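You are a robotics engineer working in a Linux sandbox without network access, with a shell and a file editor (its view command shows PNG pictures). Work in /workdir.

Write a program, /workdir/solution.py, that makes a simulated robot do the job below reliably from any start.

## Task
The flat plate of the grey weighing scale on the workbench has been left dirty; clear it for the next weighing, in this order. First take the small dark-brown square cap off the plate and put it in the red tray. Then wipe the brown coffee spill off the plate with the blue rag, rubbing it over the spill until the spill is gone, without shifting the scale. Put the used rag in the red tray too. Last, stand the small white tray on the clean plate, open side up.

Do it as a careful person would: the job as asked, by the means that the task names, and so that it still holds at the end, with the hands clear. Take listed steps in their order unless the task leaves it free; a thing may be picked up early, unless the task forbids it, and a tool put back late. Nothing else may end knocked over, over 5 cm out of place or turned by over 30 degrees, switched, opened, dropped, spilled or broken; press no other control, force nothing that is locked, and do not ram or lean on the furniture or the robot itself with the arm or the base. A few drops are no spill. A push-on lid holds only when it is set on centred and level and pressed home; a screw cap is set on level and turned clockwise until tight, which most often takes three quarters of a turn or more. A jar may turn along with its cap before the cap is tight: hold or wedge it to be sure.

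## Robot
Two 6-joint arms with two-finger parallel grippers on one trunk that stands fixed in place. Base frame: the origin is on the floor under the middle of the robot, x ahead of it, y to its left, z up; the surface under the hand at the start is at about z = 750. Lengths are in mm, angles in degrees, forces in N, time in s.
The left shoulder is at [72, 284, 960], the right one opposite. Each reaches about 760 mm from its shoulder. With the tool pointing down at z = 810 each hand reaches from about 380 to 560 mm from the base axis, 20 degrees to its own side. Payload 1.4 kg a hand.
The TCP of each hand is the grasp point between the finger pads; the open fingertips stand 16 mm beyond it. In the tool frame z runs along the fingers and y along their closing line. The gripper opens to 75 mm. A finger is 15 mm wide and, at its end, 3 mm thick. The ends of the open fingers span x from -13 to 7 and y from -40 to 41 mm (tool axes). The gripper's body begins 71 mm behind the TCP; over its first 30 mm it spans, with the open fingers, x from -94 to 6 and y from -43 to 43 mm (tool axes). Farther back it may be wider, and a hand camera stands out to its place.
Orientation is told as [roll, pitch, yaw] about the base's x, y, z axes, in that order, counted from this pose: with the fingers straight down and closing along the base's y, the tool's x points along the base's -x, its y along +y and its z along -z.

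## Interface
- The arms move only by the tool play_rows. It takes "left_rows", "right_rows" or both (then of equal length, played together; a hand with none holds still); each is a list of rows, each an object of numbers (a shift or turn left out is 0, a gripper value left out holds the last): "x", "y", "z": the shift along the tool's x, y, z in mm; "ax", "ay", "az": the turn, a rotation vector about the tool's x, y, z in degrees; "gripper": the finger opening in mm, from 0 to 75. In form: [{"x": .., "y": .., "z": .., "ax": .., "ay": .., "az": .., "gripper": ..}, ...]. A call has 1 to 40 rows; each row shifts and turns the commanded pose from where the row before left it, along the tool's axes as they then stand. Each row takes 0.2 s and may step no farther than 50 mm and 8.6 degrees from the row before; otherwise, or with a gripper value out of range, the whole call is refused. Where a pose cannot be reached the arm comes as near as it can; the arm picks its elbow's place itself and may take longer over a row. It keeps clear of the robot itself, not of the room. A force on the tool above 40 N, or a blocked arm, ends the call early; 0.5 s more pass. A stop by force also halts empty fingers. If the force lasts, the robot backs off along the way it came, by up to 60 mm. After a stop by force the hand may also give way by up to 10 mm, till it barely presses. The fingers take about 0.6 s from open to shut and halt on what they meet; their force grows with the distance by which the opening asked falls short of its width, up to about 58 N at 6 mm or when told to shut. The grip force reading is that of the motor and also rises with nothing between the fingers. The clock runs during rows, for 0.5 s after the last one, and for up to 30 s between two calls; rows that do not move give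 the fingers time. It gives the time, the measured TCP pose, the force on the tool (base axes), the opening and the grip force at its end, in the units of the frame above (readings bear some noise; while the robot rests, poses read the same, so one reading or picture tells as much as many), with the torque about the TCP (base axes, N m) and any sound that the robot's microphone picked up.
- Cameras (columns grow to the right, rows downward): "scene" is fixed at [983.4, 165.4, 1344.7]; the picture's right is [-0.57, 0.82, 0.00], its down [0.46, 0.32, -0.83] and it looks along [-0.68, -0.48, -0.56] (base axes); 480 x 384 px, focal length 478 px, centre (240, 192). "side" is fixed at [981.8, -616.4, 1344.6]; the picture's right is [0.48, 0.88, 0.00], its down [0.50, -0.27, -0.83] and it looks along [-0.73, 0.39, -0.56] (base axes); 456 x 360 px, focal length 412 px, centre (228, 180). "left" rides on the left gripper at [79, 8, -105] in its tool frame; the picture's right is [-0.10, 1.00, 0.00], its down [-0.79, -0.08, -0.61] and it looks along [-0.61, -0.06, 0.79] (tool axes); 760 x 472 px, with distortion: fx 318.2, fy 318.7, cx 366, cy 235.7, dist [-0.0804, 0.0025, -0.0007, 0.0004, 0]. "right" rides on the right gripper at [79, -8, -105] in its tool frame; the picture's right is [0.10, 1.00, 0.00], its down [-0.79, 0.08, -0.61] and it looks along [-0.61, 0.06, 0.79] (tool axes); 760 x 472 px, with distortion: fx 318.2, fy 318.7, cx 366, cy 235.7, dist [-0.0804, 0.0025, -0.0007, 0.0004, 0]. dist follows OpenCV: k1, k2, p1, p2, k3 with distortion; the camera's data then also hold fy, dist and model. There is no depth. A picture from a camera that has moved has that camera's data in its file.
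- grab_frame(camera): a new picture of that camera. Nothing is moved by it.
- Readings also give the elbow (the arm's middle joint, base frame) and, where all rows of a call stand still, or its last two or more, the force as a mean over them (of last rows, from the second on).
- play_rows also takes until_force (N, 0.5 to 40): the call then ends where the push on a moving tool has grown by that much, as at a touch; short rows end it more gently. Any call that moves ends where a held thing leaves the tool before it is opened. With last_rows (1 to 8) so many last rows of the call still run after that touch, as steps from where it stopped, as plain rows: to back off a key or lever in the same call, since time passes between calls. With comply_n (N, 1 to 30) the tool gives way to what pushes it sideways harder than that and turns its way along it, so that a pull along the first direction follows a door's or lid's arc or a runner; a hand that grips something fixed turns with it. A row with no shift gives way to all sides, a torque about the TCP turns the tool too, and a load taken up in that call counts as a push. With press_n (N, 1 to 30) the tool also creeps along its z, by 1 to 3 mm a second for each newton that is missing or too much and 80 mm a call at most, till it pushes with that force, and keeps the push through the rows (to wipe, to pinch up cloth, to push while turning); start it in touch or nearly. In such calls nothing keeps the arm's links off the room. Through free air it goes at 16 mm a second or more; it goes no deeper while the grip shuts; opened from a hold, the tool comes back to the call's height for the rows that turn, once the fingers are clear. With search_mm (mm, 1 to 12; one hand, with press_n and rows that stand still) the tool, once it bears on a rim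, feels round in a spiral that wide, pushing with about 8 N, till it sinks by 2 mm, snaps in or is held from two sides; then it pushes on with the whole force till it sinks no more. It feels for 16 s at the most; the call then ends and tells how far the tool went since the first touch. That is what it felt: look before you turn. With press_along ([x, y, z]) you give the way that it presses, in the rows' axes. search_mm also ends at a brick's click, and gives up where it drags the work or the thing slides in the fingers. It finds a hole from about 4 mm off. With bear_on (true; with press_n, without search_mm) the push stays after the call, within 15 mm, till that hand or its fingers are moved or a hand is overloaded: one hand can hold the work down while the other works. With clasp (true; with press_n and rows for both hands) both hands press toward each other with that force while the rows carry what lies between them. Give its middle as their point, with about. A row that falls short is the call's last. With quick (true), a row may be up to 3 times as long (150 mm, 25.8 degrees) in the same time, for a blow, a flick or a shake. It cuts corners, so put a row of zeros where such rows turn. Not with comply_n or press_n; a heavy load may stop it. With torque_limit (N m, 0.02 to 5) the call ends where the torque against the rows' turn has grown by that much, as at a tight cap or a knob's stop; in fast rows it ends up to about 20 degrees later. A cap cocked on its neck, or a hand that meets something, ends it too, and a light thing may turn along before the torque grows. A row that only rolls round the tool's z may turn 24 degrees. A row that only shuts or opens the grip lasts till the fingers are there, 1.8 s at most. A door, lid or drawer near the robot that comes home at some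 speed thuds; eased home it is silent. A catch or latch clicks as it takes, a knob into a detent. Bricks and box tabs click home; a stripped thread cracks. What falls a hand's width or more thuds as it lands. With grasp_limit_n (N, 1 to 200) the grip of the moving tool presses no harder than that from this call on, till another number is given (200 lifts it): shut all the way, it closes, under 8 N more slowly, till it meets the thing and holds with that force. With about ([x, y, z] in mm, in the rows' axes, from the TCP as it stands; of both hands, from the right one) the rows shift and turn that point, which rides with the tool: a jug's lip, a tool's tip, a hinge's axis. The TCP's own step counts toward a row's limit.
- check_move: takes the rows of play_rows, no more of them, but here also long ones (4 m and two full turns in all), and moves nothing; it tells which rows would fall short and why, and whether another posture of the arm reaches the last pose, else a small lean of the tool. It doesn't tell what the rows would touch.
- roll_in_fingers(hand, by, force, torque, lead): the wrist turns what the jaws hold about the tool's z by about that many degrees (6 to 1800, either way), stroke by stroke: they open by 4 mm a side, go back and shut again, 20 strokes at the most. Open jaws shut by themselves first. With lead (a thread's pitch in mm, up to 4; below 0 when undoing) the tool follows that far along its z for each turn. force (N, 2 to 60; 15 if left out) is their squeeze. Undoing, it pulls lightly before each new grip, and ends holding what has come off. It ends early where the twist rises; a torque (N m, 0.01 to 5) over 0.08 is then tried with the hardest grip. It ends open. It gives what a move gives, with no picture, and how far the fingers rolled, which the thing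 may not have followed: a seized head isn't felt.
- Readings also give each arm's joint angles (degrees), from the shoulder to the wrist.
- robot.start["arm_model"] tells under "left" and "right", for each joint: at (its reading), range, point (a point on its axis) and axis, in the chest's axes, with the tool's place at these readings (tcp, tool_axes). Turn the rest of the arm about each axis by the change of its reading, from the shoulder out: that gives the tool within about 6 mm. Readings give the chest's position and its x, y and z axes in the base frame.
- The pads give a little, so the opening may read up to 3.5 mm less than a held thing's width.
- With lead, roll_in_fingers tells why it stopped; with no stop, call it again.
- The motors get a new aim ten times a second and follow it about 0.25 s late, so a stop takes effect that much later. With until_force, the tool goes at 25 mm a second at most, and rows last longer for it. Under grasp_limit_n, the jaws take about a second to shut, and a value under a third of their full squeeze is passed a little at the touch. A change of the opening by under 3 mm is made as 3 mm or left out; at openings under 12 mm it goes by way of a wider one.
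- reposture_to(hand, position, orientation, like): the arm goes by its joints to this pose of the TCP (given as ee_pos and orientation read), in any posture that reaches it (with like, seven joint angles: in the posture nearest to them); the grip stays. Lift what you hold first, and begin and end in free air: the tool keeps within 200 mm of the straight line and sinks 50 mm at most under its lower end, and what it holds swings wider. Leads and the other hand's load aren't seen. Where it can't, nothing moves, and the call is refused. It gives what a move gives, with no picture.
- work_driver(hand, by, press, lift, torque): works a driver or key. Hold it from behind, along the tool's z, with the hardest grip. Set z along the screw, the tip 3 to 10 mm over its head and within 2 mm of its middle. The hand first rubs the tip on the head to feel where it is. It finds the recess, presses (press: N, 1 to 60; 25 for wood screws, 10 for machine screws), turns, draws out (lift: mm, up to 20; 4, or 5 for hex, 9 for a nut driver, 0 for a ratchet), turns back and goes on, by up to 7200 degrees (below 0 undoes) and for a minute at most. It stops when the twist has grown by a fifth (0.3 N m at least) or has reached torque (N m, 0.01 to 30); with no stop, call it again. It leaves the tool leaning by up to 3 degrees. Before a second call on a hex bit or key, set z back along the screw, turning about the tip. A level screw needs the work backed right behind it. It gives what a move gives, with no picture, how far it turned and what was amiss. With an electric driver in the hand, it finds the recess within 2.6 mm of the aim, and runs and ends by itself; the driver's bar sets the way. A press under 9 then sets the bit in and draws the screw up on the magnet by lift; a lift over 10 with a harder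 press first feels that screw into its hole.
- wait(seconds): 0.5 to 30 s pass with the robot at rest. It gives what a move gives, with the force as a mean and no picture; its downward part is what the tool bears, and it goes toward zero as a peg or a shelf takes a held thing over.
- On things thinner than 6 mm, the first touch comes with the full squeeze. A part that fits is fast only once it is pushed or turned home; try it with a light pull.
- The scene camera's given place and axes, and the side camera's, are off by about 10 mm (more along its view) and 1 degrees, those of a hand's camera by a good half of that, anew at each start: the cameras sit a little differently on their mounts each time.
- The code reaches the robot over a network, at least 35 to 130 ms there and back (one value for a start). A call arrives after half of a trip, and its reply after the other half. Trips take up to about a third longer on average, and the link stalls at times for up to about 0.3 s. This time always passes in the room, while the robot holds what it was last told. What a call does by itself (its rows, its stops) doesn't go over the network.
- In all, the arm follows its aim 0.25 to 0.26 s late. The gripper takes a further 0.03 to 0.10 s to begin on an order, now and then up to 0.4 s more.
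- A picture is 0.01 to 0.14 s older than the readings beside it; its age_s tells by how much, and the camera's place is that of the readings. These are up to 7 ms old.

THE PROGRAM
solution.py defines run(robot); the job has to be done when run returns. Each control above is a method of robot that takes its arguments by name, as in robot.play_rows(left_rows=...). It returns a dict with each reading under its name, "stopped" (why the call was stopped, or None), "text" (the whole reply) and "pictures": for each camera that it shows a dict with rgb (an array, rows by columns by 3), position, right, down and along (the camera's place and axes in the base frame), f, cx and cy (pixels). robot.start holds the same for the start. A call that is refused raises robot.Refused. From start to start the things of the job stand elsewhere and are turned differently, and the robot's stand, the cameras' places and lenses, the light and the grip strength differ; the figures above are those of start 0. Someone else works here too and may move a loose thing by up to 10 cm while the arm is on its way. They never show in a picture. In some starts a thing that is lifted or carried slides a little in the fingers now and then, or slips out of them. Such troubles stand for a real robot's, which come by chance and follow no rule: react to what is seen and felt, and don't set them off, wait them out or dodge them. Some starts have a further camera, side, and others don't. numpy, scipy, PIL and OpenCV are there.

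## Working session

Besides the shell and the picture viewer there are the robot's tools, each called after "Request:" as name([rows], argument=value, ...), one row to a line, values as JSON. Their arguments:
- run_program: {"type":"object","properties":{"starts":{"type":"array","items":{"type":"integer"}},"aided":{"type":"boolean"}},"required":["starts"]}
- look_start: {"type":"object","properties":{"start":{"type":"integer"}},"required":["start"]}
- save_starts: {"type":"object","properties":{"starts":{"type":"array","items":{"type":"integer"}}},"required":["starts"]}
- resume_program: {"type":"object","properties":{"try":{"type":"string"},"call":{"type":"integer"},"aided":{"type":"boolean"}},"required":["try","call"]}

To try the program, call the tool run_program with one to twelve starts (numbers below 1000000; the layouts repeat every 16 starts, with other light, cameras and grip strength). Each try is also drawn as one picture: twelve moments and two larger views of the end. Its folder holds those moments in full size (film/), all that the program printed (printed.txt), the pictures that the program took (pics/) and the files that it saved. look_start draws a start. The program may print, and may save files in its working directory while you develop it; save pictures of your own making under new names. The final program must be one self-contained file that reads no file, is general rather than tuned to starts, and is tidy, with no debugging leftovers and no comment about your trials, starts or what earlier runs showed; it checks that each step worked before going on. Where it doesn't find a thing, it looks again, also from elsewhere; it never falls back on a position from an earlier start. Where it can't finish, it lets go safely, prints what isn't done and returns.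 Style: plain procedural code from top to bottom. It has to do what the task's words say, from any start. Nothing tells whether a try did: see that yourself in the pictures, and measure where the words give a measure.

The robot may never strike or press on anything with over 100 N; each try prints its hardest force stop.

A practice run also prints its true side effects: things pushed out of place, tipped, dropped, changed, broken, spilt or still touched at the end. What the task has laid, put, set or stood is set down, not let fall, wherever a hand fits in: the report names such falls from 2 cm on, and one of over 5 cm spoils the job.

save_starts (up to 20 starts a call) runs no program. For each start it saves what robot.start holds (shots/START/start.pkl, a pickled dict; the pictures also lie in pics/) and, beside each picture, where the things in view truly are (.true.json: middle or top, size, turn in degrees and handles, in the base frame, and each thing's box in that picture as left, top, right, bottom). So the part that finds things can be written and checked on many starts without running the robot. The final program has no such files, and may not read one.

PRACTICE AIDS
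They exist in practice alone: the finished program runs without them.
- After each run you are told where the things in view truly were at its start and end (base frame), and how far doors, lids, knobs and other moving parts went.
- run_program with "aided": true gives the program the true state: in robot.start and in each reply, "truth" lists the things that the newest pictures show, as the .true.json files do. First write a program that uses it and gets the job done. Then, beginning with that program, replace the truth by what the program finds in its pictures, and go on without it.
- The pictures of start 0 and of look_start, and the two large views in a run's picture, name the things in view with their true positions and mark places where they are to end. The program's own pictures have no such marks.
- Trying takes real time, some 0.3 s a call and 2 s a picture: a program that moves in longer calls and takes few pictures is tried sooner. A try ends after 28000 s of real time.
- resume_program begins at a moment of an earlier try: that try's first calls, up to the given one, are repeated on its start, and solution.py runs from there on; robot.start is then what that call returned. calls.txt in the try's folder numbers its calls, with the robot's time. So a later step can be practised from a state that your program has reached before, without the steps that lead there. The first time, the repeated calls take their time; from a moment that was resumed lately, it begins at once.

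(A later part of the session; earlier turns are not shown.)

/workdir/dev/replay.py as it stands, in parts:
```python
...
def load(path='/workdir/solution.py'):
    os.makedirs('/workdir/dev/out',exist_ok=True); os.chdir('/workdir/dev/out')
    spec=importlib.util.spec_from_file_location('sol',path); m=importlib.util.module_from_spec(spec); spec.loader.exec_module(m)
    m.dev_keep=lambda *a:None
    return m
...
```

```bash
cd /workdir && cat src/c_job.py
```

```text
# ---------------------------------------------------------------- finding

def first_guesses(robot):
    """Rough places of the things, from the pictures of the start; the best guess for each name."""
    views = [make_view(picture) for picture in robot.start["pictures"].values()]
    guesses, middle, span = {}, (300, 0), 650
    for name, least in (("red tray", 0.1), ("scale", 0.3), ("white tray", 0.5), ("rag", 0.2)):
        yaws = np.arange(0, SYMMETRY[name], 6)
        score, pose = max((search(view, name, middle, span, BENCH, yaws, 3 + span // 300) for view in views),
                          key=lambda result: result[0])
        note("guess", name, score, pose)  #DEV
        if score > least:
            guesses[name] = pose
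            if name in ("red tray", "scale"):
                middle, span = pose, 340
    return guesses


def ring(middle, radius, first=0):
    return [np.r_[middle[:2], BENCH] + radius * heading(first + angle) for angle in (0, 60, -60, 120, -120, 180)]


def take_over(s, hand):
    """Move the other hand aside and go on with this one."""
    other, side = ("left", 1) if hand == "right" else ("right", -1)
    start_estimate(s, other)
    position, axes = hand_pose(s)
    aside = np.array(s.robot.start[other + "_ee_pos"], float)
    aside[1] = side * max(side * aside[1], 180)
    s.middle = aside
    if np.linalg.norm(aside - position) > 20:
        follow(s, plan(s, [(0, [(aside, grip_axes(0, 0))])])[0])
    start_estimate(s, hand)
    s.brightest, s.seated = take_view(s).picture["rgb"], False


def survey(s):
    """Choose the arm, lock its camera on to the red tray, and find the scale."""
    spots = [s.guesses[name][:3] for name in ("red tray", "scale") if name in s.guesses]
    spots += ring(spots[0], 150) if spots else []
    spots += [np.array([x, y, BENCH]) for y in (-200, 200, -450, 450) for x in (300, 520)]
    for spot in spots:
        for _ in range(3):
            hand = "left" if s.guesses.get("scale", spot)[1] > 0 else "right"
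            if hand != s.hand:
                take_over(s, hand)
            s.middle = s.guesses.get("scale", spot)[:3]
            if not view_from(s, disc(spot, 125), 930):
                break
            view = take_view(s)
            s.brightest = np.maximum(s.brightest, view.picture["rgb"])
            s.seated = s.seated or seat_camera(s, view, s.brightest)
            share, spot = lock_on(s, spot)
            if "red tray" in s.places and s.seated:
                s.middle = find(s, "scale")[:3]
                return
            if share < 0.3:
                break
    raise Setback("the red tray is not to be found")


def find(s, name):
    """See a thing, going to its last known place and then round about if need be."""
    pose, last = locate(s, name), s.places.get(name, s.guesses.get(name))
    middle, radius = s.places.get("scale", s.places["red tray"]), np.hypot(*SIZE[name][:2]) / 2 + 25
    spots = [] if last is None else [last[:3]] + ring(last, 100)
    spots += [middle[:3]] * (name == "cap") + ring(middle, 220, bearing(middle[:2] - s.places["red tray"][:2]))
    for count, spot in enumerate(spots):
        if pose is None and view_from(s, disc(spot, radius)):
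            if count > 0 and name in ("cap", "rag", "white tray"):
                s.places.pop(name, None)
            pose = locate(s, name)
    if pose is None:
        raise Setback(f"the {name} is not to be found")
    return pose


def follow_thing(name, poses, before, after):
    """Hand poses moved along with a thing, and how far the thing's corners have gone."""
    spin = turn([0, 0, wrap(after[5] - before[5], SYMMETRY[name])])
    spin = turn([after[3], after[4], 0]) @ spin @ turn([before[3], before[4], 0]).T
    distance = np.linalg.norm(after[:3] - before[:3]) + np.radians(np.linalg.norm(turn_vector(spin))) * SIZE[name][0] / 2
    return [(after[:3] + spin @ (p - before[:3]), spin @ a) for p, a in poses], distance


def approach(s, name, options):
    """Go to the first pose of the best option at a thing, and aim the rest anew from there."""
    pose = find(s, name)
    for _ in range(4):
        way, poses = plan(s, options(s, pose))
        follow(s, way)
        seen = find(s, name)
        poses, distance = follow_thing(name, poses, pose, seen)
        note("  approach", name, distance)  #DEV
        if distance < 25:
            if np.linalg.norm(hand_pose(s)[0] - poses[0][0]) > 30:
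                follow(s, plan(s, [(0, poses)])[0])
            return poses
        pose = seen
    raise Setback(f"the {name} does not stay put")


def close_in(s, name, poses):
    """Go down from the first pose to the second, looking on the way whether the thing is still there."""
    for share in (0.0, 0.55, 1.0):
        pose = s.places[name]
        settle(s, (poses[0][0] + share * (poses[1][0] - poses[0][0]), poses[1][1]), 3)
        seen = locate(s, name) if share else pose
        if seen is None:
            raise Setback(f"the {name} has gone")
        poses, distance = follow_thing(name, poses, pose, seen)
        note("  close in", name, distance)  #DEV
        if distance > (30 if name == "rag" else 15):
            raise Setback(f"the {name} has moved")
    settle(s, poses[1])
    return poses


# ---------------------------------------------------------------- holding

def take_hold(s, name):
    """Note where a thing sits in the hand."""
    (position, axes), pose = hand_pose(s), s.places[name]
    if s.held is None:
        s.taken_at = position, axes
    s.held, s.in_hand = name, ((pose[:3] - position) @ axes, axes.T @ thing_axes(pose))
    rim = outline(*SIZE[name][:2], 12 if name == "white tray" else 0, 15)[0]
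    s.load = None if name == "rag" else (to_base(pose, np.r_[rim, rim + SIZE[name][2] * UP]) - position) @ axes
    del s.places[name]


def held_pose(s):
    """The pose of the thing in the hand."""
    position, axes = hand_pose(s)
    axes, position = axes @ s.in_hand[1], position + axes @ s.in_hand[0]
    yaw = bearing(axes[:, 0])
    return np.r_[position, turn_vector(axes @ turn([0, 0, -yaw]))[:2], yaw]


def hand_for(s, point, yaw):
    """The hand pose that has the thing in the hand level at a point."""
    axes = turn([0, 0, yaw]) @ s.in_hand[1].T
    return point - axes @ s.in_hand[0], axes


def let_go(s, gap):
    """Open the fingers and draw them back."""
    name, pose = s.held, held_pose(s)
    pose[2:5] = ground(s, pose[None, :3])[0], 0, 0
    s.held, s.load, s.guesses[name] = None, None, pose
    if name in SLOT:
        s.places[name] = pose
        set_thing(s, name, pose, stands_level(s, pose))
    grip(s, gap)
    start = hand_pose(s)
    for distance in (25, 65):
        settle(s, backed(start, distance), 6)
    grip(s, 75)


def still_held(s):
    least, most = (18, 45) if s.held == "cap" else (0.3, 15)
    return least < s.reading[s.hand + "_finger_gap"] < most and s.reading[s.hand + "_grip_force"] > 2


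def put_back(s):
    """Set the held thing down where it was taken from; if there is no way, then where the hand is."""
    position, axes = hand_pose(s)
    try:
        follow(s, plan(s, [(0, [(np.r_[s.taken_at[0][:2], position[2]], s.taken_at[1])])])[0])
        pose = s.taken_at
    except OutOfReach:
        pose = np.r_[position[:2], ground(s, position[None], 30)[0] + 25], axes
    settle(s, shifted(pose, 8 * UP), 5)
    touch_down(s, 3)


def recover(s):
    """After a setback: set down what is still held, and lift the hand clear."""
    for attempt in range(3):
        try:
            if s.held:
                if still_held(s) and attempt < 2:
                    put_back(s)
                let_go(s, min(s.reading[s.hand + "_finger_gap"] + 20, 75))
            if hand_pose(s)[0][2] < BENCH + 80:
                settle(s, backed(hand_pose(s), 55), 8)
            grip(s, 75)
            return
        except (Setback, s.robot.Refused) as setback:
            print("While drawing back:", setback)


# ---------------------------------------------------------------- the cap

def cap_grasps(s, cap):
    options = []
    for yaw in cap[5] + np.arange(0, 360, 90):
        for lean in (0, 12, 22, -12, -24):
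            pose = tips_at(cap[:3] + 15 * UP, grip_axes(yaw, lean), 7)
            lifted = shifted(pose, (BENCH + 52 - cap[2]) * UP)
            cost = abs(lean) / 15 + abs(polar(s, pose)[3]) / 90 + max(0, 2 - clearance(s, pose, 56))
            options.append((cost, [backed(pose, 65), pose, lifted]))
    return options


def cap_places(s, tray):
    """By a long wall of the red tray, which leaves the middle free for the rag."""
    options = []
    for x, y in ((0, 22), (0, -22), (25, 22), (25, -22), (-25, 22), (-25, -22), (0, 0), (35, 0), (-35, 0)):
        for yaw in tray[5] + np.arange(0, 360, 45):
            pose = hand_for(s, to_base(tray, [x, y, 11]), yaw)
            cost = (abs(x) / 40 + (y == 0) + abs(wrap(yaw - tray[5], 90)) / 45 + abs(polar(s, pose)[3]) / 120
                    + max(0, 2 - clearance(s, pose, 56)))
            options.append((cost, [shifted(pose, 41 * UP), pose, backed(pose, 60)]))
    return options


def clear_cap(s):
    """Put the cap in the red tray."""
    for name in ("red tray", "cap"):
        find(s, name)
    if not inside("red tray", s.places["red tray"], s.places["cap"][:3], 10):
        poses = approach(s, "cap", cap_grasps)
        grip(s, 56)
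        poses = close_in(s, "cap", poses)
        take_hold(s, "cap")
        grip(s, 0, 20)
        settle(s, poses[2], 4)
        if not still_held(s):
            raise Setback("the cap is not in the fingers")
        poses = approach(s, "red tray", cap_places)
        for pose in poses[:2]:
            settle(s, pose, 3)
        touch_down(s, 2)
        let_go(s, s.reading[s.hand + "_finger_gap"] + 16)
    if not inside("red tray", s.places["red tray"], find(s, "cap")[:3], 10):
        raise Setback("the cap is not in the red tray")
    s.cap_in_tray = to_thing(s.places["red tray"], s.places["cap"][:3])


# ---------------------------------------------------------------- the spill and the rag

def find_stain(s, middle, radius, least):
    """Middle and radius of the largest stain within a circle on the plate, in the scale's frame; None if clean."""
    points = grid(PAN, 70, 1, SIZE["scale"][2])
    within, brown = np.linalg.norm(points[..., :2] - middle[:2], axis=2) < radius, np.full(points.shape[:2], np.nan)
    for _ in range(3):
        unseen = points[within & np.isnan(brown)]
        if len(unseen) < 0.15 * within.sum():
            break
        look(s)
        hide_held_rag(s)
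        view_from(s, to_base(s.places["scale"], unseen[::1 + len(unseen) // 80]), 900)
        if "scale" not in look(s, "scale", "white tray"):
            find(s, "scale")
        hide_held_rag(s)
        brown = np.fmin(brown, see_brown(s, points))
        note("  plate: unseen", np.isnan(brown[within]).mean(), "max", np.nanmax(np.r_[0, brown[within]]))  #DEV
    stain = points[largest_patch(within & (brown > least))]
    if len(stain) < 40:
        return None
    centre, extent = cv2.minEnclosingCircle(stain[:, :2].astype(np.float32))
    note("  stain", len(stain), centre, extent)  #DEV
    return np.r_[centre, SIZE["scale"][2]], extent


def rag_grasps(s, rag):
    options = []
    for yaw in rag[5] + np.arange(0, 360, 90):
        for ahead in (0, 12, 24, -12, -24, 40, -40):
            for lean in (0, 10, -10):
                pose = tips_at(rag[:3] + ahead * heading(yaw) + 16 * UP, grip_axes(yaw, lean), 0)
                cost = (abs(ahead) / 15 + abs(lean) / 8 + abs(polar(s, pose)[3]) / 60
                        + max(0, 12 - clearance(s, pose, 60)))
                options.append((cost, [backed(pose, 60), pose, (np.r_[pose[0][:2], RAG_HEIGHT], pose[1])]))
    return options


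def pick_rag(s):
    poses = approach(s, "rag", rag_grasps)
    grip(s, 60)
    poses = close_in(s, "rag", poses)
    touch_down(s, 5)
    take_hold(s, "rag")
    move(s, rest=6, gap=0, grasp_limit_n=200, **pressing(s, 5))
    settle(s, poses[2], 8)
    if not still_held(s):
        raise Setback("the rag is not in the fingers")


def beside_beam(points, room):
    """Points of the plate, kept so far in front of the robot's beam."""
    return np.c_[np.maximum(points[:, 0], BEAM[1, 0] + room), points[:, 1:]]


def wipe_poses(s, scale):
    """Over the spill, on its middle and round its edge."""
    middle, options = to_base(scale, s.spill[0]), []
    rim = np.array([middle + (s.spill[1] + 4) * heading(angle) for angle in (0, 90, -90, 135, -135, 180)])
    for room in (8, 16, 24, 32):
        points = beside_beam(np.r_[[middle], rim], room)
        for twist in range(-90, 91, 30):
            for lean in (0, 12, 22, 32, -12):
                axes = grip_axes(bearing(middle - shoulder(s)) + twist, lean)
                poses = [tips_at(point + 12 * UP, axes, 0) for point in points]
                over = backed(poses[0], (RAG_HEIGHT - poses[0][0][2]) / -axes[2, 2])
                cost = (abs(twist) / 90 + abs(lean) / 10 + (points[-1, 0] - rim[-1, 0]) / 5
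                        + 9 * (min(clearance(s, pose, 0) for pose in poses) < 0))
                options.append((cost, [over, *poses]))
        if rim[-1, 0] > BEAM[1, 0] + 32:
            break
    return options


def wipe(s):
    """Rub the rag over the spill, in strokes one way and then across."""
    over, pose, *rim = approach(s, "scale", wipe_poses)
    settle(s, pose, 4)
    touch_down(s, 4)
    position, axes = hand_pose(s)
    middle, radius, strokes = to_base(s.places["scale"], s.spill[0]), max(s.spill[1], 15) + 6, []
    for along in (heading(90), heading(0)):
        for k, offset in enumerate(np.linspace(-0.9, 0.9, 2 + int(radius / 7))):
            for end in (-1, 1) if k % 2 else (1, -1):
                strokes.append(middle + radius * (offset * np.cross(along, UP) + end * np.sqrt(1.1 - offset ** 2) * along))
    path = [tips_at(point, axes, 0)[0] for point in strokes]
    path = [(np.array([max(x, rim[-1][0][0]), y, position[2]]), axes) for x, y, _ in path]
    move(s, path, step=14, **pressing(s, 4))
    settle(s, backed(hand_pose(s), 30), 10)
    settle(s, over, 10)
    if not still_held(s):
        raise Setback("the rag has slipped out")


def rag_places(s, tray):
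    """The rag hangs as a strip along the hand's x axis; that goes along the tray, beside the cap."""
    options, aside = [], -10 * np.sign(s.cap_in_tray[1])
    for yaw in tray[5] + np.arange(0, 360, 90):
        for lean in (0, 12, 22, -12):
            point = to_base(tray, [0, aside, 22]) + s.in_hand[0][0] * heading(yaw)
            pose = tips_at(point, grip_axes(yaw, lean), 0)
            over = backed(pose, (RAG_HEIGHT - pose[0][2]) / -pose[1][2, 2])
            cost = abs(wrap(yaw - tray[5], 180)) / 10 + abs(lean) / 10 + max(0, 6 - clearance(s, pose, 22))
            options.append((cost, [over, pose]))
    return options


def stow_rag(s):
    over, pose = approach(s, "red tray", rag_places)
    settle(s, over, 4)
    for share in (0.5, 1):
        settle(s, (over[0] + share * (pose[0] - over[0]), pose[1]), 3)
    let_go(s, 20)


def rag_stowed(s):
    """Whether the rag lies within the red tray."""
    view_from(s, disc(s.places["red tray"], 100))
    tray = find(s, "red tray")
    blue = blue_patch(s, tray, 200, BENCH + SIZE["red tray"][2])
    outside = np.sum(~inside("red tray", tray, blue, -3))
    note("  rag in tray", len(blue), outside)  #DEV
    return len(blue) > 300 and outside < 0.1 * len(blue)


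def wipe_spill(s):
    """Wipe until no trace of the spill is seen, and then once more."""
    for _ in range(4):
        wipe(s)
        if find_stain(s, s.spill[0], s.spill[1] + 3, 0.03) is None:
            break
    wipe(s)
    s.wiped = True


def clean_plate(s):
    """Wipe the spill off, then put the rag in the red tray."""
    stain = find_stain(s, PAN, 70, 0.07)
    if stain:
        s.spill, s.wiped = s.spill if s.spill and not s.wiped else stain, False
    if s.spill is None:
        raise Setback("the spill is not to be found")
    if s.wiped and rag_stowed(s):
        return
    pick_rag(s)
    if not s.wiped:
        wipe_spill(s)
    stow_rag(s)
    if not rag_stowed(s):
        raise Setback("the rag is not in the red tray")
    if find_stain(s, PAN, 70, 0.07):
        raise Setback("the plate is still stained")


# ---------------------------------------------------------------- the white tray

def tray_grasps(s, tray):
    """The tray is wider than the gripper opens, so it is taken by a wall."""
    walls = [((x, side * 38.5, 0), 0) for x in (-36, -18, 0, 18, 36) for side in (-1, 1)]
    walls += [((side * 61, y, 0), 90) for y in (-14, 0, 14) for side in (-1, 1)]
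    options = []
    for point, along in walls:
        for yaw in (along, along + 180):
            for lean in (0, 12, 22, -12, -22, -32):
                corner = 10 * np.sin(np.radians(abs(lean)))
                pose = tips_at(to_base(tray, point + (6.5 + corner) * UP), thing_axes(tray) @ grip_axes(yaw, lean), 0)
                cost = (np.linalg.norm(point) / 15 + abs(lean) / 15 + abs(polar(s, pose)[3]) / 120
                        + max(0, 2 - clearance(s, pose, 30)))
                options.append((cost, [backed(pose, 65), pose, shifted(pose, (PLATE + 22 - tray[2]) * UP)]))
    return options


def tray_places(s, scale):
    """On the middle of the pan and square with it, unless the robot's beam is in the way."""
    options = []
    for away in (0, 7, 14):
        for yaw in scale[5] + np.arange(0, 360, 15):
            pose = hand_for(s, to_base(scale, PAN + (SIZE["scale"][2] + 7) * UP) + [away, 0, 0], yaw)
            over = shifted(pose, 15 * UP)
            cost = (away / 7 + abs(wrap(yaw - scale[5], 90)) / 30 + abs(polar(s, pose)[3]) / 120
                    + 20 * (not load_clear(s, shifted(over, [-5, 0, 0]))) + 20 * (clearance(s, pose, 30) < 0))
            options.append((cost, [over, pose, backed(pose, 60)]))
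    return options


def check_tray_in_hand(s):
    """See how the white tray sits in the fingers now."""
    look(s)
    view, pose = s.view, held_pose(s)
    spread = np.array([8, 8, 8, 6, 6, 8])
    guess = pose.copy()
    for reach in (12, 9, 6, 4):
        edges = match_edges(view, "white tray", guess, reach)
        guess = least_squares(lambda p: np.r_[np.arcsinh(edge_misfit(edges, view.eye, p)), (p - pose) / spread], guess).x
    fitting = np.sum(np.abs(edge_misfit(edges, view.eye, guess)) < 1)
    note("  in hand", fitting, edges.seen.sum(), pose, guess)  #DEV
    dev_thing(s, "white tray", guess)  #DEV
    if fitting < max(0.55 * edges.seen.sum(), 12):
        raise Setback("the white tray is not in the fingers as it should be")
    s.places["white tray"] = guess
    take_hold(s, "white tray")


def tray_placed(s):
    tray, scale = s.places["white tray"], s.places["scale"]
    return np.linalg.norm(to_thing(scale, tray[:3]) - PAN - SIZE["scale"][2] * UP) < 22


def place_tray(s):
    """Stand the white tray on the plate."""
    find(s, "white tray")
    if not tray_placed(s):
        poses = approach(s, "white tray", tray_grasps)
        grip(s, 30)
        poses = close_in(s, "white tray", poses)
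        take_hold(s, "white tray")
        grip(s, 0, 40)
        settle(s, poses[2], 4)
        check_tray_in_hand(s)
        follow(s, plan(s, tray_places(s, s.places["scale"]))[0])
        check_tray_in_hand(s)
        way, poses = plan(s, tray_places(s, s.places["scale"]))
        follow(s, way)
        settle(s, poses[1], 3)
        touch_down(s, 2)
        let_go(s, 26)
    view_from(s, disc(s.places["scale"], 120))
    if look(s, "scale", "white tray") < {"scale", "white tray"} or not tray_placed(s):
        raise Setback("the white tray is not on the plate")


# ---------------------------------------------------------------- the job

def run(robot):
    s = SimpleNamespace(robot=robot, reading=robot.start, hand=None, held=None, spill=None, wiped=False)
    dev_start(s)  #DEV
    s.guesses = first_guesses(robot)
    steps = [(survey, "find the scale"), (clear_cap, "put the cap in the red tray"),
             (clean_plate, "wipe the plate and put the rag in the red tray"),
             (place_tray, "stand the white tray on the plate")]
    for index, (step, task) in enumerate(steps):
        for _ in range(TRIES):
            try:
                note("=====", task)  #DEV
                step(s)
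                break
            except (Setback, robot.Refused, np.linalg.LinAlgError) as setback:
                print(f"Setback while trying to {task}: {setback}")
                note("!!!!!", setback)  #DEV
                recover(s)
        else:
            print("Not done:", "; ".join(task for _, task in steps[index:]))
            return
    print("Done: cap and rag are in the red tray, and the white tray stands on the clean plate.")
```

```bash
cd /workdir && cat src/z_dev.py && cat dev/replay.py && cat dev/cmp_shift.py && cat dev/brief.sh && ls; ls runs 2>/dev/null | tail -40
```

```text
# DEV helpers
import time as _time
np.set_printoptions(precision=1, suppress=True, linewidth=220)
_LOG = open("log.txt", "w")
_N = {'scale': 'kitchen scale', 'red tray': 'reject tray', 'white tray': 'weighing tray', 'cap': 'square bottle cap', 'rag': 'cleaning rag'}
_D = SimpleNamespace(truth={}, calls=0, pics=0)
TRIES = 5


def note(*a):
    print(*a, file=_LOG, flush=True)


def dev_start(s):
    real = s.robot

    def wrapped(name):
        def call(**kw):
            _D.calls += 1
            if _D.calls > 520:
                raise RuntimeError("dev call limit")
            r = getattr(real, name)(**kw)
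            if name == "grab_frame":
                _D.truth.update({t['name']: t for t in r.get('truth', [])})
            return r
        return call
    _D.truth.update({t['name']: t for t in real.start.get('truth', [])})
    s.robot = SimpleNamespace(start=real.start, Refused=real.Refused, **{n: wrapped(n) for n in ("play_rows", "grab_frame", "check_move", "wait")})


def dev_move(s, poses, options):
    r, h = s.reading, s.hand
    p, R = hand_pose(s)
    note(f"  [{_D.calls}] {r['time_s']:.1f} move", p, polar(s, (p, R))[3:], 'off', poses[-1][0] - p if poses else '', 'F', r[h + '_contact_force'], 'gap', r[h + '_finger_gap'], r[h + '_grip_force'],
         'press' if 'press_n' in options else '', r['stopped'] or '', [l for l in r['text'].split('\n') if not l.startswith(('left', 'right_', 'right j', 'chest', 'time_s', 'stopped'))] or '')


def dev_thing(s, name, pose):
    t = _D.truth.get(_N[name])
    o = ''
    if t and pose is not None and 'scale' in s.places and _N['scale'] in _D.truth:
        sc = _D.truth[_N['scale']]
        true = np.r_[t['centre'][:2], t.get('foot_top_z', [750])[0]]
        rel = to_thing(s.places['scale'], pose[:3]) - to_thing(np.r_[sc['centre'][:2], 750, 0, 0, sc['yaw']], true)
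        o = f"err {pose[:3] - true} yaw {wrap(pose[5] - t.get('yaw', 0), SYMMETRY[name]):.1f} rel {rel} tilt {t.get('tilt')} {t.get('corners', '')}"
    note("      ", name, pose, o)


def dev_look(s, found):
    note(f"  [{_D.calls}] look", list(found), 'dq', s.state[:7], 'tcp err', hand_pose(s)[0] - read_pose(s)[0], 'mount', s.state[7:13])
    for name in found:
        dev_thing(s, name, s.places[name])
    im = s.view.picture['rgb'][..., ::-1].copy()
    for name, pose in s.places.items():
        pts = marks_of(name, pose)
        for u in project(s.view, pts[np.isfinite(sample(s.view, pts[None])[0, :, 0])]):
            cv2.circle(im, tuple(np.rint(u).astype(int).tolist()), 1, (0, 255, 0) if name in found else (0, 255, 255), -1)
    cv2.imwrite(f"v{_D.calls:03d}.jpg", im)


def dev_spill(s, brown, seen):
    im = np.dstack([np.clip(128 + brown / .05 * 127, 0, 255)] * 3).astype(np.uint8)
    im[~seen] = (120, 0, 0)
    note("   brown max %.3f" % brown.max())
    cv2.imwrite(f"s{_D.calls:03d}.png", im)


def dev_keep(s, wanted):
    import pickle
    d = {k: v for k, v in vars(s).items() if k not in ('robot', 'view', 'brightest')}
    d['reading'] = {k: v for k, v in s.reading.items() if k not in ('pictures', 'truth')}
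    pickle.dump((d, wanted, {k: v for k, v in s.view.picture.items() if k != 'rgb'}, _D.truth), open(f"k{_D.calls:03d}.pkl", "wb"))
    cv2.imwrite(f"k{_D.calls:03d}.png", s.view.picture['rgb'][..., ::-1])
"""Sequential replay of the looks of a run with the present code."""
import sys,glob,pickle,os,re,io,importlib.util,numpy as np,cv2
from types import SimpleNamespace
def load(path='/workdir/solution.py'):
    os.makedirs('/workdir/dev/out',exist_ok=True); os.chdir('/workdir/dev/out')
    spec=importlib.util.spec_from_file_location('sol',path); m=importlib.util.module_from_spec(spec); spec.loader.exec_module(m)
    m.dev_keep=lambda *a:None
    return m
def frames(run):
    for f in sorted(glob.glob(f'/workdir/runs/{run}/k*.pkl'),key=lambda f:int(re.search(r'k(\d+)',os.path.basename(f)).group(1))):
        d,wanted,pic,truth=pickle.load(open(f,'rb'))
        pic['rgb']=cv2.imread(f[:-3]+'png')[...,::-1].copy()
        yield int(os.path.basename(f)[1:-4]),d,wanted,pic,truth
def make(m,n,d,pic,truth):
    s=SimpleNamespace(**pickle.loads(pickle.dumps(d)))
    s.robot=SimpleNamespace(grab_frame=lambda camera:{'pictures':{camera:pic}})
    m._D.truth=truth;m._D.calls=n
    return s
def rel(m,s,truth,name):
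    t=truth[m._N[name]];sc=truth[m._N['scale']]
    return m.to_thing(s.places['scale'],s.places[name][:3])[:2]-m.to_thing(np.r_[sc['centre'][:2],750,0,0,sc['yaw']],np.r_[t['centre'][:2],750])[:2]
def replay(m,run,verbose=True):
    s=None;out=[]
    for n,d,wanted,pic,truth in frames(run):
        t=make(m,n,d,pic,truth)
        if s is not None and s.hand==t.hand:
            t.state,t.covariance,t.angles=s.state,s.covariance,s.angles
            rec=t.places;t.places={k:v for k,v in s.places.items() if k in rec}
            for k in rec:
                if k not in m.SLOT: t.places[k]=rec[k]
                elif k not in t.places and s.held==k:
                    t.places[k]=rec[k];m.set_thing(t,k,rec[k],m.stands_level(t,rec[k]))
        s=t;p0,a0=m.hand_pose(s);log=[]
        m.note=lambda *a:log.append(a)
        found=m.look(s,*wanted)
        p,a=m.hand_pose(s)
        fits=' | '.join(' '.join(f"{k[:1]}{v[0]:.2f}/{v[1]:.2f}" for k,v in l[1].items()) for l in log if l[0].strip()=='fit')
        r={k[:1]:rel(m,s,truth,k) for k in found if k!='scale' and 'scale' in s.places and m._N[k] in truth}
        out.append((n,found,p-p0,m.turn_vector(a@a0.T),r))
        if verbose: print(n,'jump',p-p0,m.turn_vector(a@a0.T),'dq',s.state[:7],fits,r)
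    return out
if __name__=='__main__':
    m=load()
    for run in sys.argv[1:]: print('==',run);replay(m,run)
import sys; sys.path.insert(0,'/workdir/dev')
from replay import *
import scipy.linalg
m=load(sys.argv[1]); new=hasattr(m,'ARM_SHIFT')
for run in sys.argv[2:]:
    s=None;J=[];E=[];R=[];A=[];miss=0
    for n,d,wanted,pic,truth in frames(run):
        t=make(m,n,d,pic,truth)
        if s is None:
            if new and len(t.state)==31:
                old,pl=t.state.copy(),t.places
                t.robot.start={'arm_model':{t.hand:t.arm}}
                t.state=np.r_[old,0,0,0]; p_old=m.hand_pose(t)[0]; tint,ang=t.tint,t.angles
                m.start_estimate(t,t.hand); t.tint,t.angles,t.places=tint,ang,pl
                # keep what the lock learnt: orientation and mount
                t.state[:13]=old[:13]; t.state[31:]=0; t.state[31:]=(m.read_pose(t)[0]-m.hand_pose(t)[0])*[1,1,0]+ (p_old-m.hand_pose(t)[0])*[0,0,1]
                t.covariance[7:13,7:13]=d['covariance'][7:13,7:13]
                sh=m.hand_pose(t)[0]-p_old
                for k in pl: pl[k][:2]+=sh[:2]; m.set_thing(t,k,pl[k])
        else:
            t.state,t.covariance,t.angles=s.state,s.covariance,s.angles
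            rec=t.places;t.places={k:v for k,v in s.places.items() if k in rec}
            for k in rec:
                if k not in m.SLOT: t.places[k]=rec[k]
                elif k not in t.places and s.held==k:
                    t.places[k]=rec[k].copy();t.places[k][:2]+=s.places['scale'][:2]-rec['scale'][:2];m.set_thing(t,k,t.places[k],m.stands_level(t,t.places[k]))
        s=t;p0,a0=m.hand_pose(s);sc0=s.places.get('scale');m.note=lambda *a:None
        found=m.look(s,*wanted);p,a=m.hand_pose(s)
        miss+=len(set(wanted)-found)
        if sc0 is not None and found:
            J.append(m.to_thing(s.places['scale'],p)-m.to_thing(sc0,p0));A.append(np.linalg.norm(m.turn_vector(a@a0.T)))
            E.append(s.places['scale'][:2]-truth[m._N['scale']]['centre'][:2])
            R+=[rel(m,s,truth,k) for k in found if k!='scale' and m._N[k] in truth]
    J,E,R=map(np.array,(J,E,R))
    print(run,'frame max',np.abs(E).max(0),'last',E[-1],'jump rms',np.sqrt((J**2).mean(0)),'max',np.abs(J).max(),'ang %.2f'%np.mean(A),'rel rms',np.sqrt((R**2).mean(0)),'miss',miss,flush=True)
#!/bin/bash
# short form of a run's log
grep -v "search\|option\|check \|wide\|   fit \|   cap \|^lock\|\] look\|^       scale\|^       red tray\|^       white" /workdir/runs/$1/log.txt | sed 's/ tilt .*//; s/\[ */[/g; s/  */ /g' | cut -c1-${2:-150}
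dev
pics
runs
shots
solution.py
src
start0
003_start1
004_start0
005_start0
005_start11
005_start22
005_start7
006_start22
007_start22
008_start22
009_start22
010_start0
010_start1
010_start15
010_start2
011_start1
011_start2
012_start1
013_start1
014_start3
014_start4
014_start5
014_start6
015_start10
015_start11
015_start12
015_start7
015_start8
015_start9
016_start13
016_start14
016_start17
016_start18
016_start20
016_start27
```

```bash
cd /workdir && for r in 013_start1 016_start17; do echo == $r; grep -n "guess\|^lock\|wide\|search scale\|\] look\|   fit\|^=====" runs/$r/log.txt | cut -c1-220 | head -50; done; ls runs/016_start17 | head -80
```

```text
== 013_start1
1:guess red tray 0.87704927 [255. 130. 750.   0.   0. 132.]
2:guess scale 0.31707448 [195. 342. 750.   0.   0. 318.]
3:guess white tray 0.44046727 [ 51. 490. 750.   0.   0. 174.]
4:guess rag 0.8813236 [359. 226. 750.   0.   0.  42.]
5:===== find the scale
14:lock 0.8479489 [-2.9 -3.  -0.1] [251. 110. 750.   0.   0. 126.] {'red tray': (np.float64(0.8064516129032258), np.float64(0.967741935483871))} [ 0.8 -0.7  0.  -1.7  0.3  1.9 -0.6]
15:lock 0.82027286 [-5.9 -3.  -0.1] [263. 110. 750.   0.   0. 126.] {'red tray': (np.float64(0.8064516129032258), np.float64(0.9838709677419355))} [ 0.9 -0.6  0.  -2.3  0.6  2.4 -0.6]
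16:lock 0.79434925 [-2.9  0.  -0.1] [247. 126. 750.   0.   0. 126.] {'red tray': (np.float64(0.8387096774193549), np.float64(0.967741935483871))} [ 1.  -0.6  0.  -2.2  0.6  2.5 -0.7]
17:lock 0.79070467 [-5.9  0.  -0.1] [259. 130. 750.   0.   0. 126.] {'red tray': (np.float64(0.8548387096774194), np.float64(0.967741935483871))} [ 0.8 -0.6  0.  -1.9  0.4  2.1 -0.6]
18:   wide scale 0.12 0.25 [185. 282. 750.   0.   0. 324.]
19:   search scale -1.0 None
22:   fit {'red tray': array([0.8, 1. ])}
23:  [9] look ['red tray'] dq [ 0.9 -0.5  0.  -2.2  0.7  2.4 -0.6] tcp err [ 6.7  3.  11.4] mount [ -0.    0.1  -0.1   5.2   8.8 -11. ]
30:   wide scale 0.18 0.25 [360.  204.5 750.    0.    0.   39. ]
31:   search scale -1.0 None
34:   fit {'red tray': array([1., 1.])}
35:  [14] look ['red tray'] dq [ 1.1 -0.3  0.  -2.4 -0.4  3.6  3.3] tcp err [16.   3.2  3.3] mount [ -0.   -0.2  -0.2   5.3   8.7 -10.9]
41:   wide scale 0.27 0.25 [220.  349.5 750.    0.    0.  315. ]
42:   search scale 0.17 (array([220. , 349.5, 750. ,   0. ,   0. , 315. ]), True)
45:   fit {'scale': array([0.3, 0.3])}
46:  [18] look ['scale'] dq [ 0.8  0.   0.  -1.5 -1.   2.7  4.2] tcp err [13.7  0.   7.2] mount [  0.1   0.1  -0.2   5.2   8.8 -10.9]
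48:===== put the cap in the red tray
49:   search scale 0.3 (array([208.4, 336.7, 750. ,   0. ,  -0. , 315.5]), False)
50:   wide red tray 0.01 0.45 [145.8 250.7 750.    0.    0.   57. ]
53:   fit {'scale': array([0.3, 0.3])}
54:  [19] look ['scale'] dq [ 0.8  0.3  0.  -1.4 -1.   2.6  4. ] tcp err [13.5 -0.1  6.4] mount [  0.    0.1  -0.2   5.2   8.8 -10.9]
60:   search scale 0.11 (array([206.7, 332.3, 750.1,   0. ,  -0. , 311.2]), False)
61:   wide red tray 0.68 0.45 [260.2 125.5 750.    0.    0.  132. ]
64:   fit {'scale': array([0.1, 0.3]), 'red tray': array([0.8, 0.9])}
65:   fit {'red tray': array([0.8, 0.9])}
66:  [23] look ['red tray'] dq [ 0.7  0.2  0.  -1.5 -0.9  2.6  4.1] tcp err [ 9.  -1.1  6.3] mount [  0.1   0.1  -0.2   5.3   8.8 -11.1]
68:   search scale 0.1 (array([207. , 332.2, 750.1,   0. ,  -0.1, 311.4]), False)
71:   fit {'scale': array([0.1, 0.3]), 'red tray': array([0.8, 0.9])}
72:   fit {'red tray': array([0.8, 0.9])}
73:  [24] look ['red tray'] dq [ 0.7  0.2  0.  -1.6 -0.8  2.7  4.2] tcp err [ 9.1 -1.   6.6] mount [  0.1   0.1  -0.2   5.3   8.8 -11.1]
78:   search scale 0.1 (array([205.4, 332.1, 750.1,   0. ,  -0.1, 311.5]), False)
81:   fit {'scale': array([0.1, 0.3]), 'red tray': array([0.8, 0.9])}
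82:   fit {'red tray': array([0.8, 0.9])}
83:  [25] look ['red tray'] dq [ 0.7  0.2  0.  -1.7 -0.8  2.8  4.2] tcp err [ 9.2 -0.9  7. ] mount [  0.1   0.1  -0.2   5.4   8.8 -11.2]
93:   search scale 0.15 (array([209.6, 332.1, 750.1,   0. ,  -0.1, 311.5]), False)
96:   fit {'scale': array([0.2, 0.4]), 'red tray': array([0.2, 0.2])}
97:  [29] look ['scale', 'red tray'] dq [-0.6  1.3  0.  -1.9 -0.7  2.   3.4] tcp err [12.   1.8 -1.5] mount [ -0.1   0.3  -0.2   5.6   8.8 -11.6]
110:   search scale 0.2 (array([201.6, 334.6, 750.1,  -0. ,  -0.1, 314.2]), False)
113:   fit {'scale': array([0.3, 0.4])}
114:  [35] look ['scale'] dq [-0.   0.9  0.  -2.1 -1.5  1.9  3.2] tcp err [17.  -0.7 -2.3] mount [ -0.1   0.2  -0.2   5.8   8.7 -11.8]
121:   search scale 0.2 (array([208.1, 332.6, 750.1,  -0.1,  -0. , 312.3]), False)
124:   fit {'scale': array([0.2, 0.4])}
125:  [37] look ['scale'] dq [ 0.   0.7  0.  -1.9 -1.7  2.   3.1] tcp err [17.8 -0.7 -3.2] mount [ -0.1   0.1  -0.2   6.    8.8 -12. ]
133:   search scale 0.22 (array([208.7, 332.8, 750.1,  -0.1,  -0. , 314.3]), False)
134:   wide red tray 0.13 0.45 [267.  124.3 750.    0.    0.  132. ]
== 016_start17
1:guess red tray 0.8678691 [255. 125. 750.   0.   0. 132.]
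2:guess scale 0.32143646 [195. 333. 750.   0.   0. 318.]
3:guess white tray 0.9101566 [ 51. 485. 750.   0.   0. 174.]
4:guess rag 0.9440183 [379. 241. 750.   0.   0.  42.]
5:===== find the scale
14:lock 0.8482083 [-2.9  0.  -0.1] [251. 117. 750.   0.   0. 126.] {'red tray': (np.float64(0.8387096774193549), np.float64(0.9032258064516129))} [ 0.5 -0.1  0.  -0.7  0.5  1.2  0.3]
15:lock 0.81426424 [-2.9  3.  -0.1] [255. 125. 750.   0.   0. 126.] {'red tray': (np.float64(0.8387096774193549), np.float64(0.9032258064516129))} [ 0.4 -0.1  0.  -0.6  0.4  1.1  0.2]
16:lock 0.8092163 [ 0.1  0.  -0.1] [243. 121. 750.   0.   0. 126.] {'red tray': (np.float64(0.8387096774193549), np.float64(0.9032258064516129))} [ 0.5 -0.   0.  -0.8  0.6  1.2  0.2]
17:lock 0.80445975 [-5.9  3.  -0.1] [263. 121. 750.   0.   0. 126.] {'red tray': (np.float64(0.8387096774193549), np.float64(0.9032258064516129))} [ 0.4 -0.1  0.  -0.6  0.4  1.2  0.2]
18:   wide scale 0.12 0.25 [365.  240.5 750.    0.    0.  129. ]
19:   search scale -1.0 None
22:   fit {'red tray': array([0.8, 0.9])}
23:  [9] look ['red tray'] dq [ 0.6 -0.1  0.  -1.   0.8  1.5  0.4] tcp err [2.3 1.9 4.3] mount [ 0.1  0.1 -0.1  6.4 -4.  -6.4]
30:   wide scale 0.29 0.25 [195.  340.5 750.    0.    0.  312. ]
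31:   search scale 0.19 (array([195. , 340.5, 750. ,   0. ,   0. , 312. ]), True)
34:   fit {'scale': array([0.4, 0.4]), 'red tray': array([0.8, 0.9])}
35:  [14] look ['scale', 'red tray'] dq [ 0.6  0.9  0.  -1.7 -1.1  1.9  3. ] tcp err [13.2 -2.7 -2.1] mount [ 0.5 -0.3 -0.1  6.2 -3.9 -5.9]
38:===== put the cap in the red tray
39:   search scale 0.36 (array([202. , 331.8, 750. ,   0. ,   0. , 314.5]), False)
40:   wide red tray 0.82 0.45 [256.  121.5 750.    0.    0.  132. ]
43:   fit {'scale': array([0.4, 0.4]), 'red tray': array([0.9, 0.9])}
44:  [15] look ['scale', 'red tray'] dq [ 0.6  0.9  0.  -1.7 -1.1  2.   3.1] tcp err [13.3 -2.7 -2.2] mount [ 0.5 -0.4 -0.1  6.2 -3.8 -5.9]
47:   search scale 0.35 (array([202.2, 331.8, 750. ,   0. ,   0. , 314.6]), False)
50:   fit {'scale': array([0.4, 0.4]), 'red tray': array([0.8, 0.9])}
51:  [16] look ['scale', 'red tray'] dq [ 0.6  0.9  0.  -1.7 -1.2  2.   3.1] tcp err [13.4 -2.8 -2.3] mount [ 0.5 -0.4 -0.1  6.3 -3.8 -5.9]
57:   search scale 0.34 (array([202.4, 331.8, 750.1,   0. ,  -0. , 314.6]), False)
60:   fit {'scale': array([0.4, 0.4]), 'red tray': array([0.8, 0.9])}
61:  [17] look ['scale', 'red tray'] dq [ 0.6  0.8  0.  -1.7 -1.2  2.   3.2] tcp err [13.4 -2.8 -2.3] mount [ 0.5 -0.4 -0.1  6.3 -3.8 -6. ]
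75:   search scale 0.22 (array([202.4, 333.7, 750.1,  -0. ,  -0. , 314.7]), False)
78:   fit {'scale': array([0.3, 0.4]), 'red tray': array([0.5, 0.5])}
79:  [23] look ['scale', 'red tray'] dq [ 0.5  0.9  0.  -1.8 -1.3  1.6  3. ] tcp err [13.6 -1.7 -2.6] mount [ 0.4 -0.5 -0.1  6.3 -3.9 -5.9]
90:   search scale 0.21 (array([203.4, 329.7, 750.1,  -0. ,  -0. , 314.4]), False)
93:   fit {'scale': array([0.3, 0.3]), 'red tray': array([0.4, 0.4])}
94:  [27] look ['scale', 'red tray'] dq [ 0.3  0.7  0.  -1.5 -1.4  1.6  3.3] tcp err [12.8 -1.5 -2.7] mount [ 0.4 -0.6 -0.1  6.3 -3.9 -5.9]
102:   search scale 0.25 (array([202.4, 331.3, 750.1,  -0. ,  -0. , 314.6]), False)
105:   fit {'scale': array([0.3, 0.3]), 'red tray': array([0.4, 0.4])}
106:  [29] look ['scale', 'red tray'] dq [ 0.4  0.4  0.  -1.2 -1.4  1.6  3.4] tcp err [12.4 -1.2 -2.9] mount [ 0.3 -0.6 -0.1  6.4 -4.  -6. ]
115:   search scale 0.28 (array([201.4, 331.2, 750.1,  -0. ,  -0.1, 314.8]), False)
116:   wide red tray 0.41 0.45 [258.4 121.8 750.    0.    0.  132. ]
119:   fit {'scale': array([0.3, 0.3]), 'red tray': array([0.5, 0.5])}
120:  [32] look ['scale', 'red tray'] dq [ 0.4  0.2  0.  -0.9 -1.7  1.6  3.4] tcp err [11.2 -1.2 -3. ] mount [ 0.3 -0.6 -0.1  6.3 -4.  -6. ]
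129:   search scale 0.23 (array([198.9, 325.2, 750.1,  -0. ,  -0.1, 314.9]), False)
130:   wide red tray 0.55 0.45 [257.1 116.7 750.    0.    0.  132. ]
133:   fit {'scale': array([0.3, 0.3]), 'red tray': array([0.7, 0.7])}
134:  [38] look ['scale', 'red tray'] dq [ 0.3 -0.2  0.  -0.3 -1.8  2.1  3.4] tcp err [10.2 -1.5 -4. ] mount [ 0.4 -0.7 -0.1  6.1 -3.9 -5.8]
149:   search scale 0.23 (array([201.3, 333.3, 750.1,  -0. ,  -0.1, 315.1]), False)
152:   fit {'scale': array([0.3, 0.3]), 'red tray': array([0.7, 0.7])}
153:  [50] look ['scale', 'red tray'] dq [ 0.4 -0.5  0.  -0.1 -1.9  2.   3.6] tcp err [ 9.8 -1.7 -3.3] mount [ 0.5 -0.7 -0.1  6.1 -3.9 -5.7]
159:===== wipe the plate and put the rag in the red tray
160:   search scale 0.24 (array([198.8, 331.6, 750.1,  -0. ,  -0.1, 315.1]), False)
calls.txt
film
film.png
k009.pkl
k009.png
k014.pkl
k014.png
k015.pkl
k015.png
k016.pkl
k016.png
k017.pkl
k017.png
k023.pkl
k023.png
k027.pkl
k027.png
k029.pkl
k029.png
k032.pkl
k032.png
k038.pkl
k038.png
k050.pkl
k050.png
k051.pkl
k051.png
k055.pkl
k055.png
k056.pkl
k056.png
k060.pkl
k060.png
k064.pkl
k064.png
k066.pkl
k066.png
k076.pkl
k076.png
k080.pkl
k080.png
k087.pkl
k087.png
k097.pkl
k097.png
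k101.pkl
k101.png
k102.pkl
k102.png
k108.pkl
k108.png
k117.pkl
k117.png
k121.pkl
k121.png
k133.pkl
k133.png
k134.pkl
k134.png
k138.pkl
k138.png
k139.pkl
k139.png
k144.pkl
k144.png
k145.pkl
k145.png
k150.pkl
k150.png
k154.pkl
k154.png
k156.pkl
k156.png
k160.pkl
k160.png
k168.pkl
k168.png
k184.pkl
k184.png
log.txt
```

View /workdir/dev/t.png

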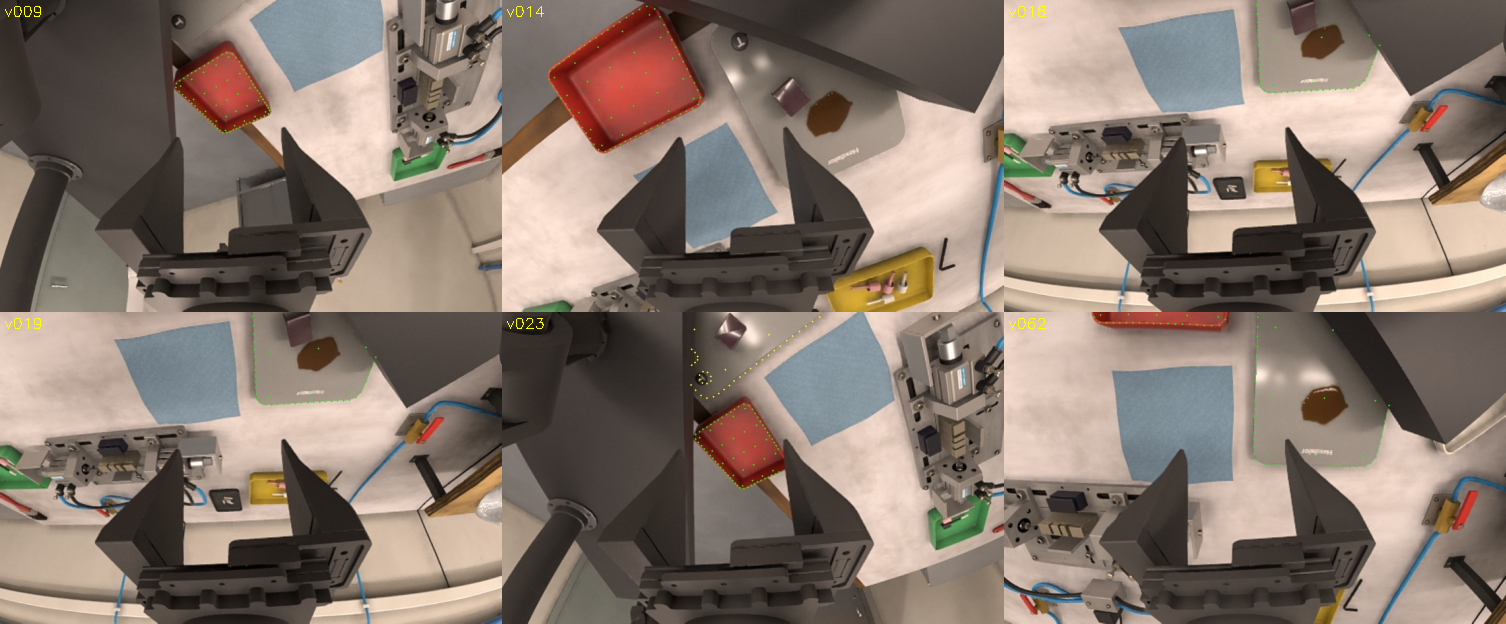

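```bash
cd /workdir && cat dev/lay.py; ls shots/1 shots/1/pics; python3 -c "
import json;d=json.load(open('shots/1/pics/'+sorted(__import__('os').listdir('shots/1/pics'))[2]));print(json.dumps(d)[:1500])"; cat dev/ed.py dev/build.py
```

```text
import pickle,json,glob,numpy as np,cv2,sys
def truth(s):
    T={}
    for f in glob.glob(f'shots/{s}/pics/*.true.json'):
        for t in json.load(open(f))['things']: T[t['name']]=t
    return T
if __name__=='__main__':
  for s in map(int,sys.argv[1:]):
    d=pickle.load(open(f'shots/{s}/start.pkl','rb'));T=truth(s)
    print('==',s,list(d['pictures']),'L',d['left_ee_pos'],'R',d['right_ee_pos'],d['right_orientation'],'scene',d['pictures']['scene']['position'],d['pictures']['scene']['f'],'side',d['pictures']['side']['position'] if 'side' in d['pictures'] else None)
    for n,t in T.items():
        print('    ',n,t.get('centre',t.get('top')),t.get('size',t.get('corners')),t.get('yaw'),t.get('tilt'),t.get('foot_top_z'))
shots/1:
pics
start.pkl

shots/1/pics:
000_left.json
000_left.png
000_left.true.json
000_right.json
000_right.png
000_right.true.json
000_scene.json
000_scene.png
000_scene.true.json
000_side.json
000_side.png
000_side.true.json
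{"time_s": 0.0, "things": [{"name": "square bottle cap", "centre": [205.0, 300.0, 781.0], "size": [31.0, 27.0, 26.0], "yaw": 61.0, "tilt": 0, "foot_top_z": [768.0, 794.0], "box": [196, -51, 255, 9]}, {"name": "reject tray", "centre": [247.0, 124.0, 767.0], "size": [150.0, 110.0, 35.0], "yaw": -48.0, "tilt": 0, "foot_top_z": [750.0, 785.0], "box": [-14, -70, 167, 160]}, {"name": "cleaning rag", "centre": [375.0, 245.0, 751.0], "corners": [[485.0, 245.0, 753.0], [371.0, 354.0, 751.0], [261.0, 242.0, 751.0], [374.0, 134.0, 751.0]], "top_z": 753.0, "own_corners": [[261.0, 242.0, 751.0], [374.0, 134.0, 751.0], [485.0, 245.0, 753.0], [371.0, 354.0, 751.0]], "lies_open": 1.0, "box": [142, 52, 325, 233]}, {"name": "weighing tray", "centre": [55.0, 501.0, 760.0], "size": [125.0, 80.0, 20.0], "yaw": -7.0, "tilt": 0, "foot_top_z": [750.0, 770.0]}, {"name": "kitchen scale pan", "top": [204.0, 345.0, 768.0], "size": [146.0, 140.0], "yaw": -45.0}, {"name": "kitchen scale", "centre": [191.0, 332.0, 759.0], "size": [170.0, 220.0, 18.0], "yaw": -45.0, "tilt": 0, "foot_top_z": [750.0, 768.0], "box": [88, -104, 432, 121]}, {"name": "kitchen scale tare button", "centre": [169.0, 233.0, 769.0], "handles": [[169.0, 233.0, 771.0]], "moves": "slides", "axis": [0.0, 0.0, -1.0], "now": -0.0, "shut_open": [0.0, 2.0], "box": [126, -73, 154, -42]}, {"name": "middle press air lever", "centre": [145.0, 614.0, 794.0], "handles": [[134.0, 603.0, 794.0]], "moves": "turns", "axis": [0.0, 0.0, 1.0], "pivot": [1
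A,B,C,Z=['/workdir/src/%s.py'%n for n in('a_see','b_move','c_job','z_dev')]
def sub(f,a,b,n=1):
    t=open(f).read(); assert t.count(a)>=1,(f,a); assert n==0 or t.count(a)==n,(f,a,t.count(a)); open(f,'w').write(t.replace(a,b))
def between(f,a,b,new):
    t=open(f).read(); i=t.index(a); j=t.index(b,i+1) if b else len(t); open(f,'w').write(t[:i]+new+t[j:])
import sys,re
src=''.join(open(f'/workdir/src/{n}.py').read() for n in ('a_see','b_move','c_job'))
if 'final' in sys.argv: src=''.join(l for l in src.splitlines(True) if '#DEV' not in l)
else: src+=open('/workdir/src/z_dev.py').read()
compile(src,'solution.py','exec');open('/workdir/solution.py','w').write(src);print(len(src.splitlines()),'lines')
```

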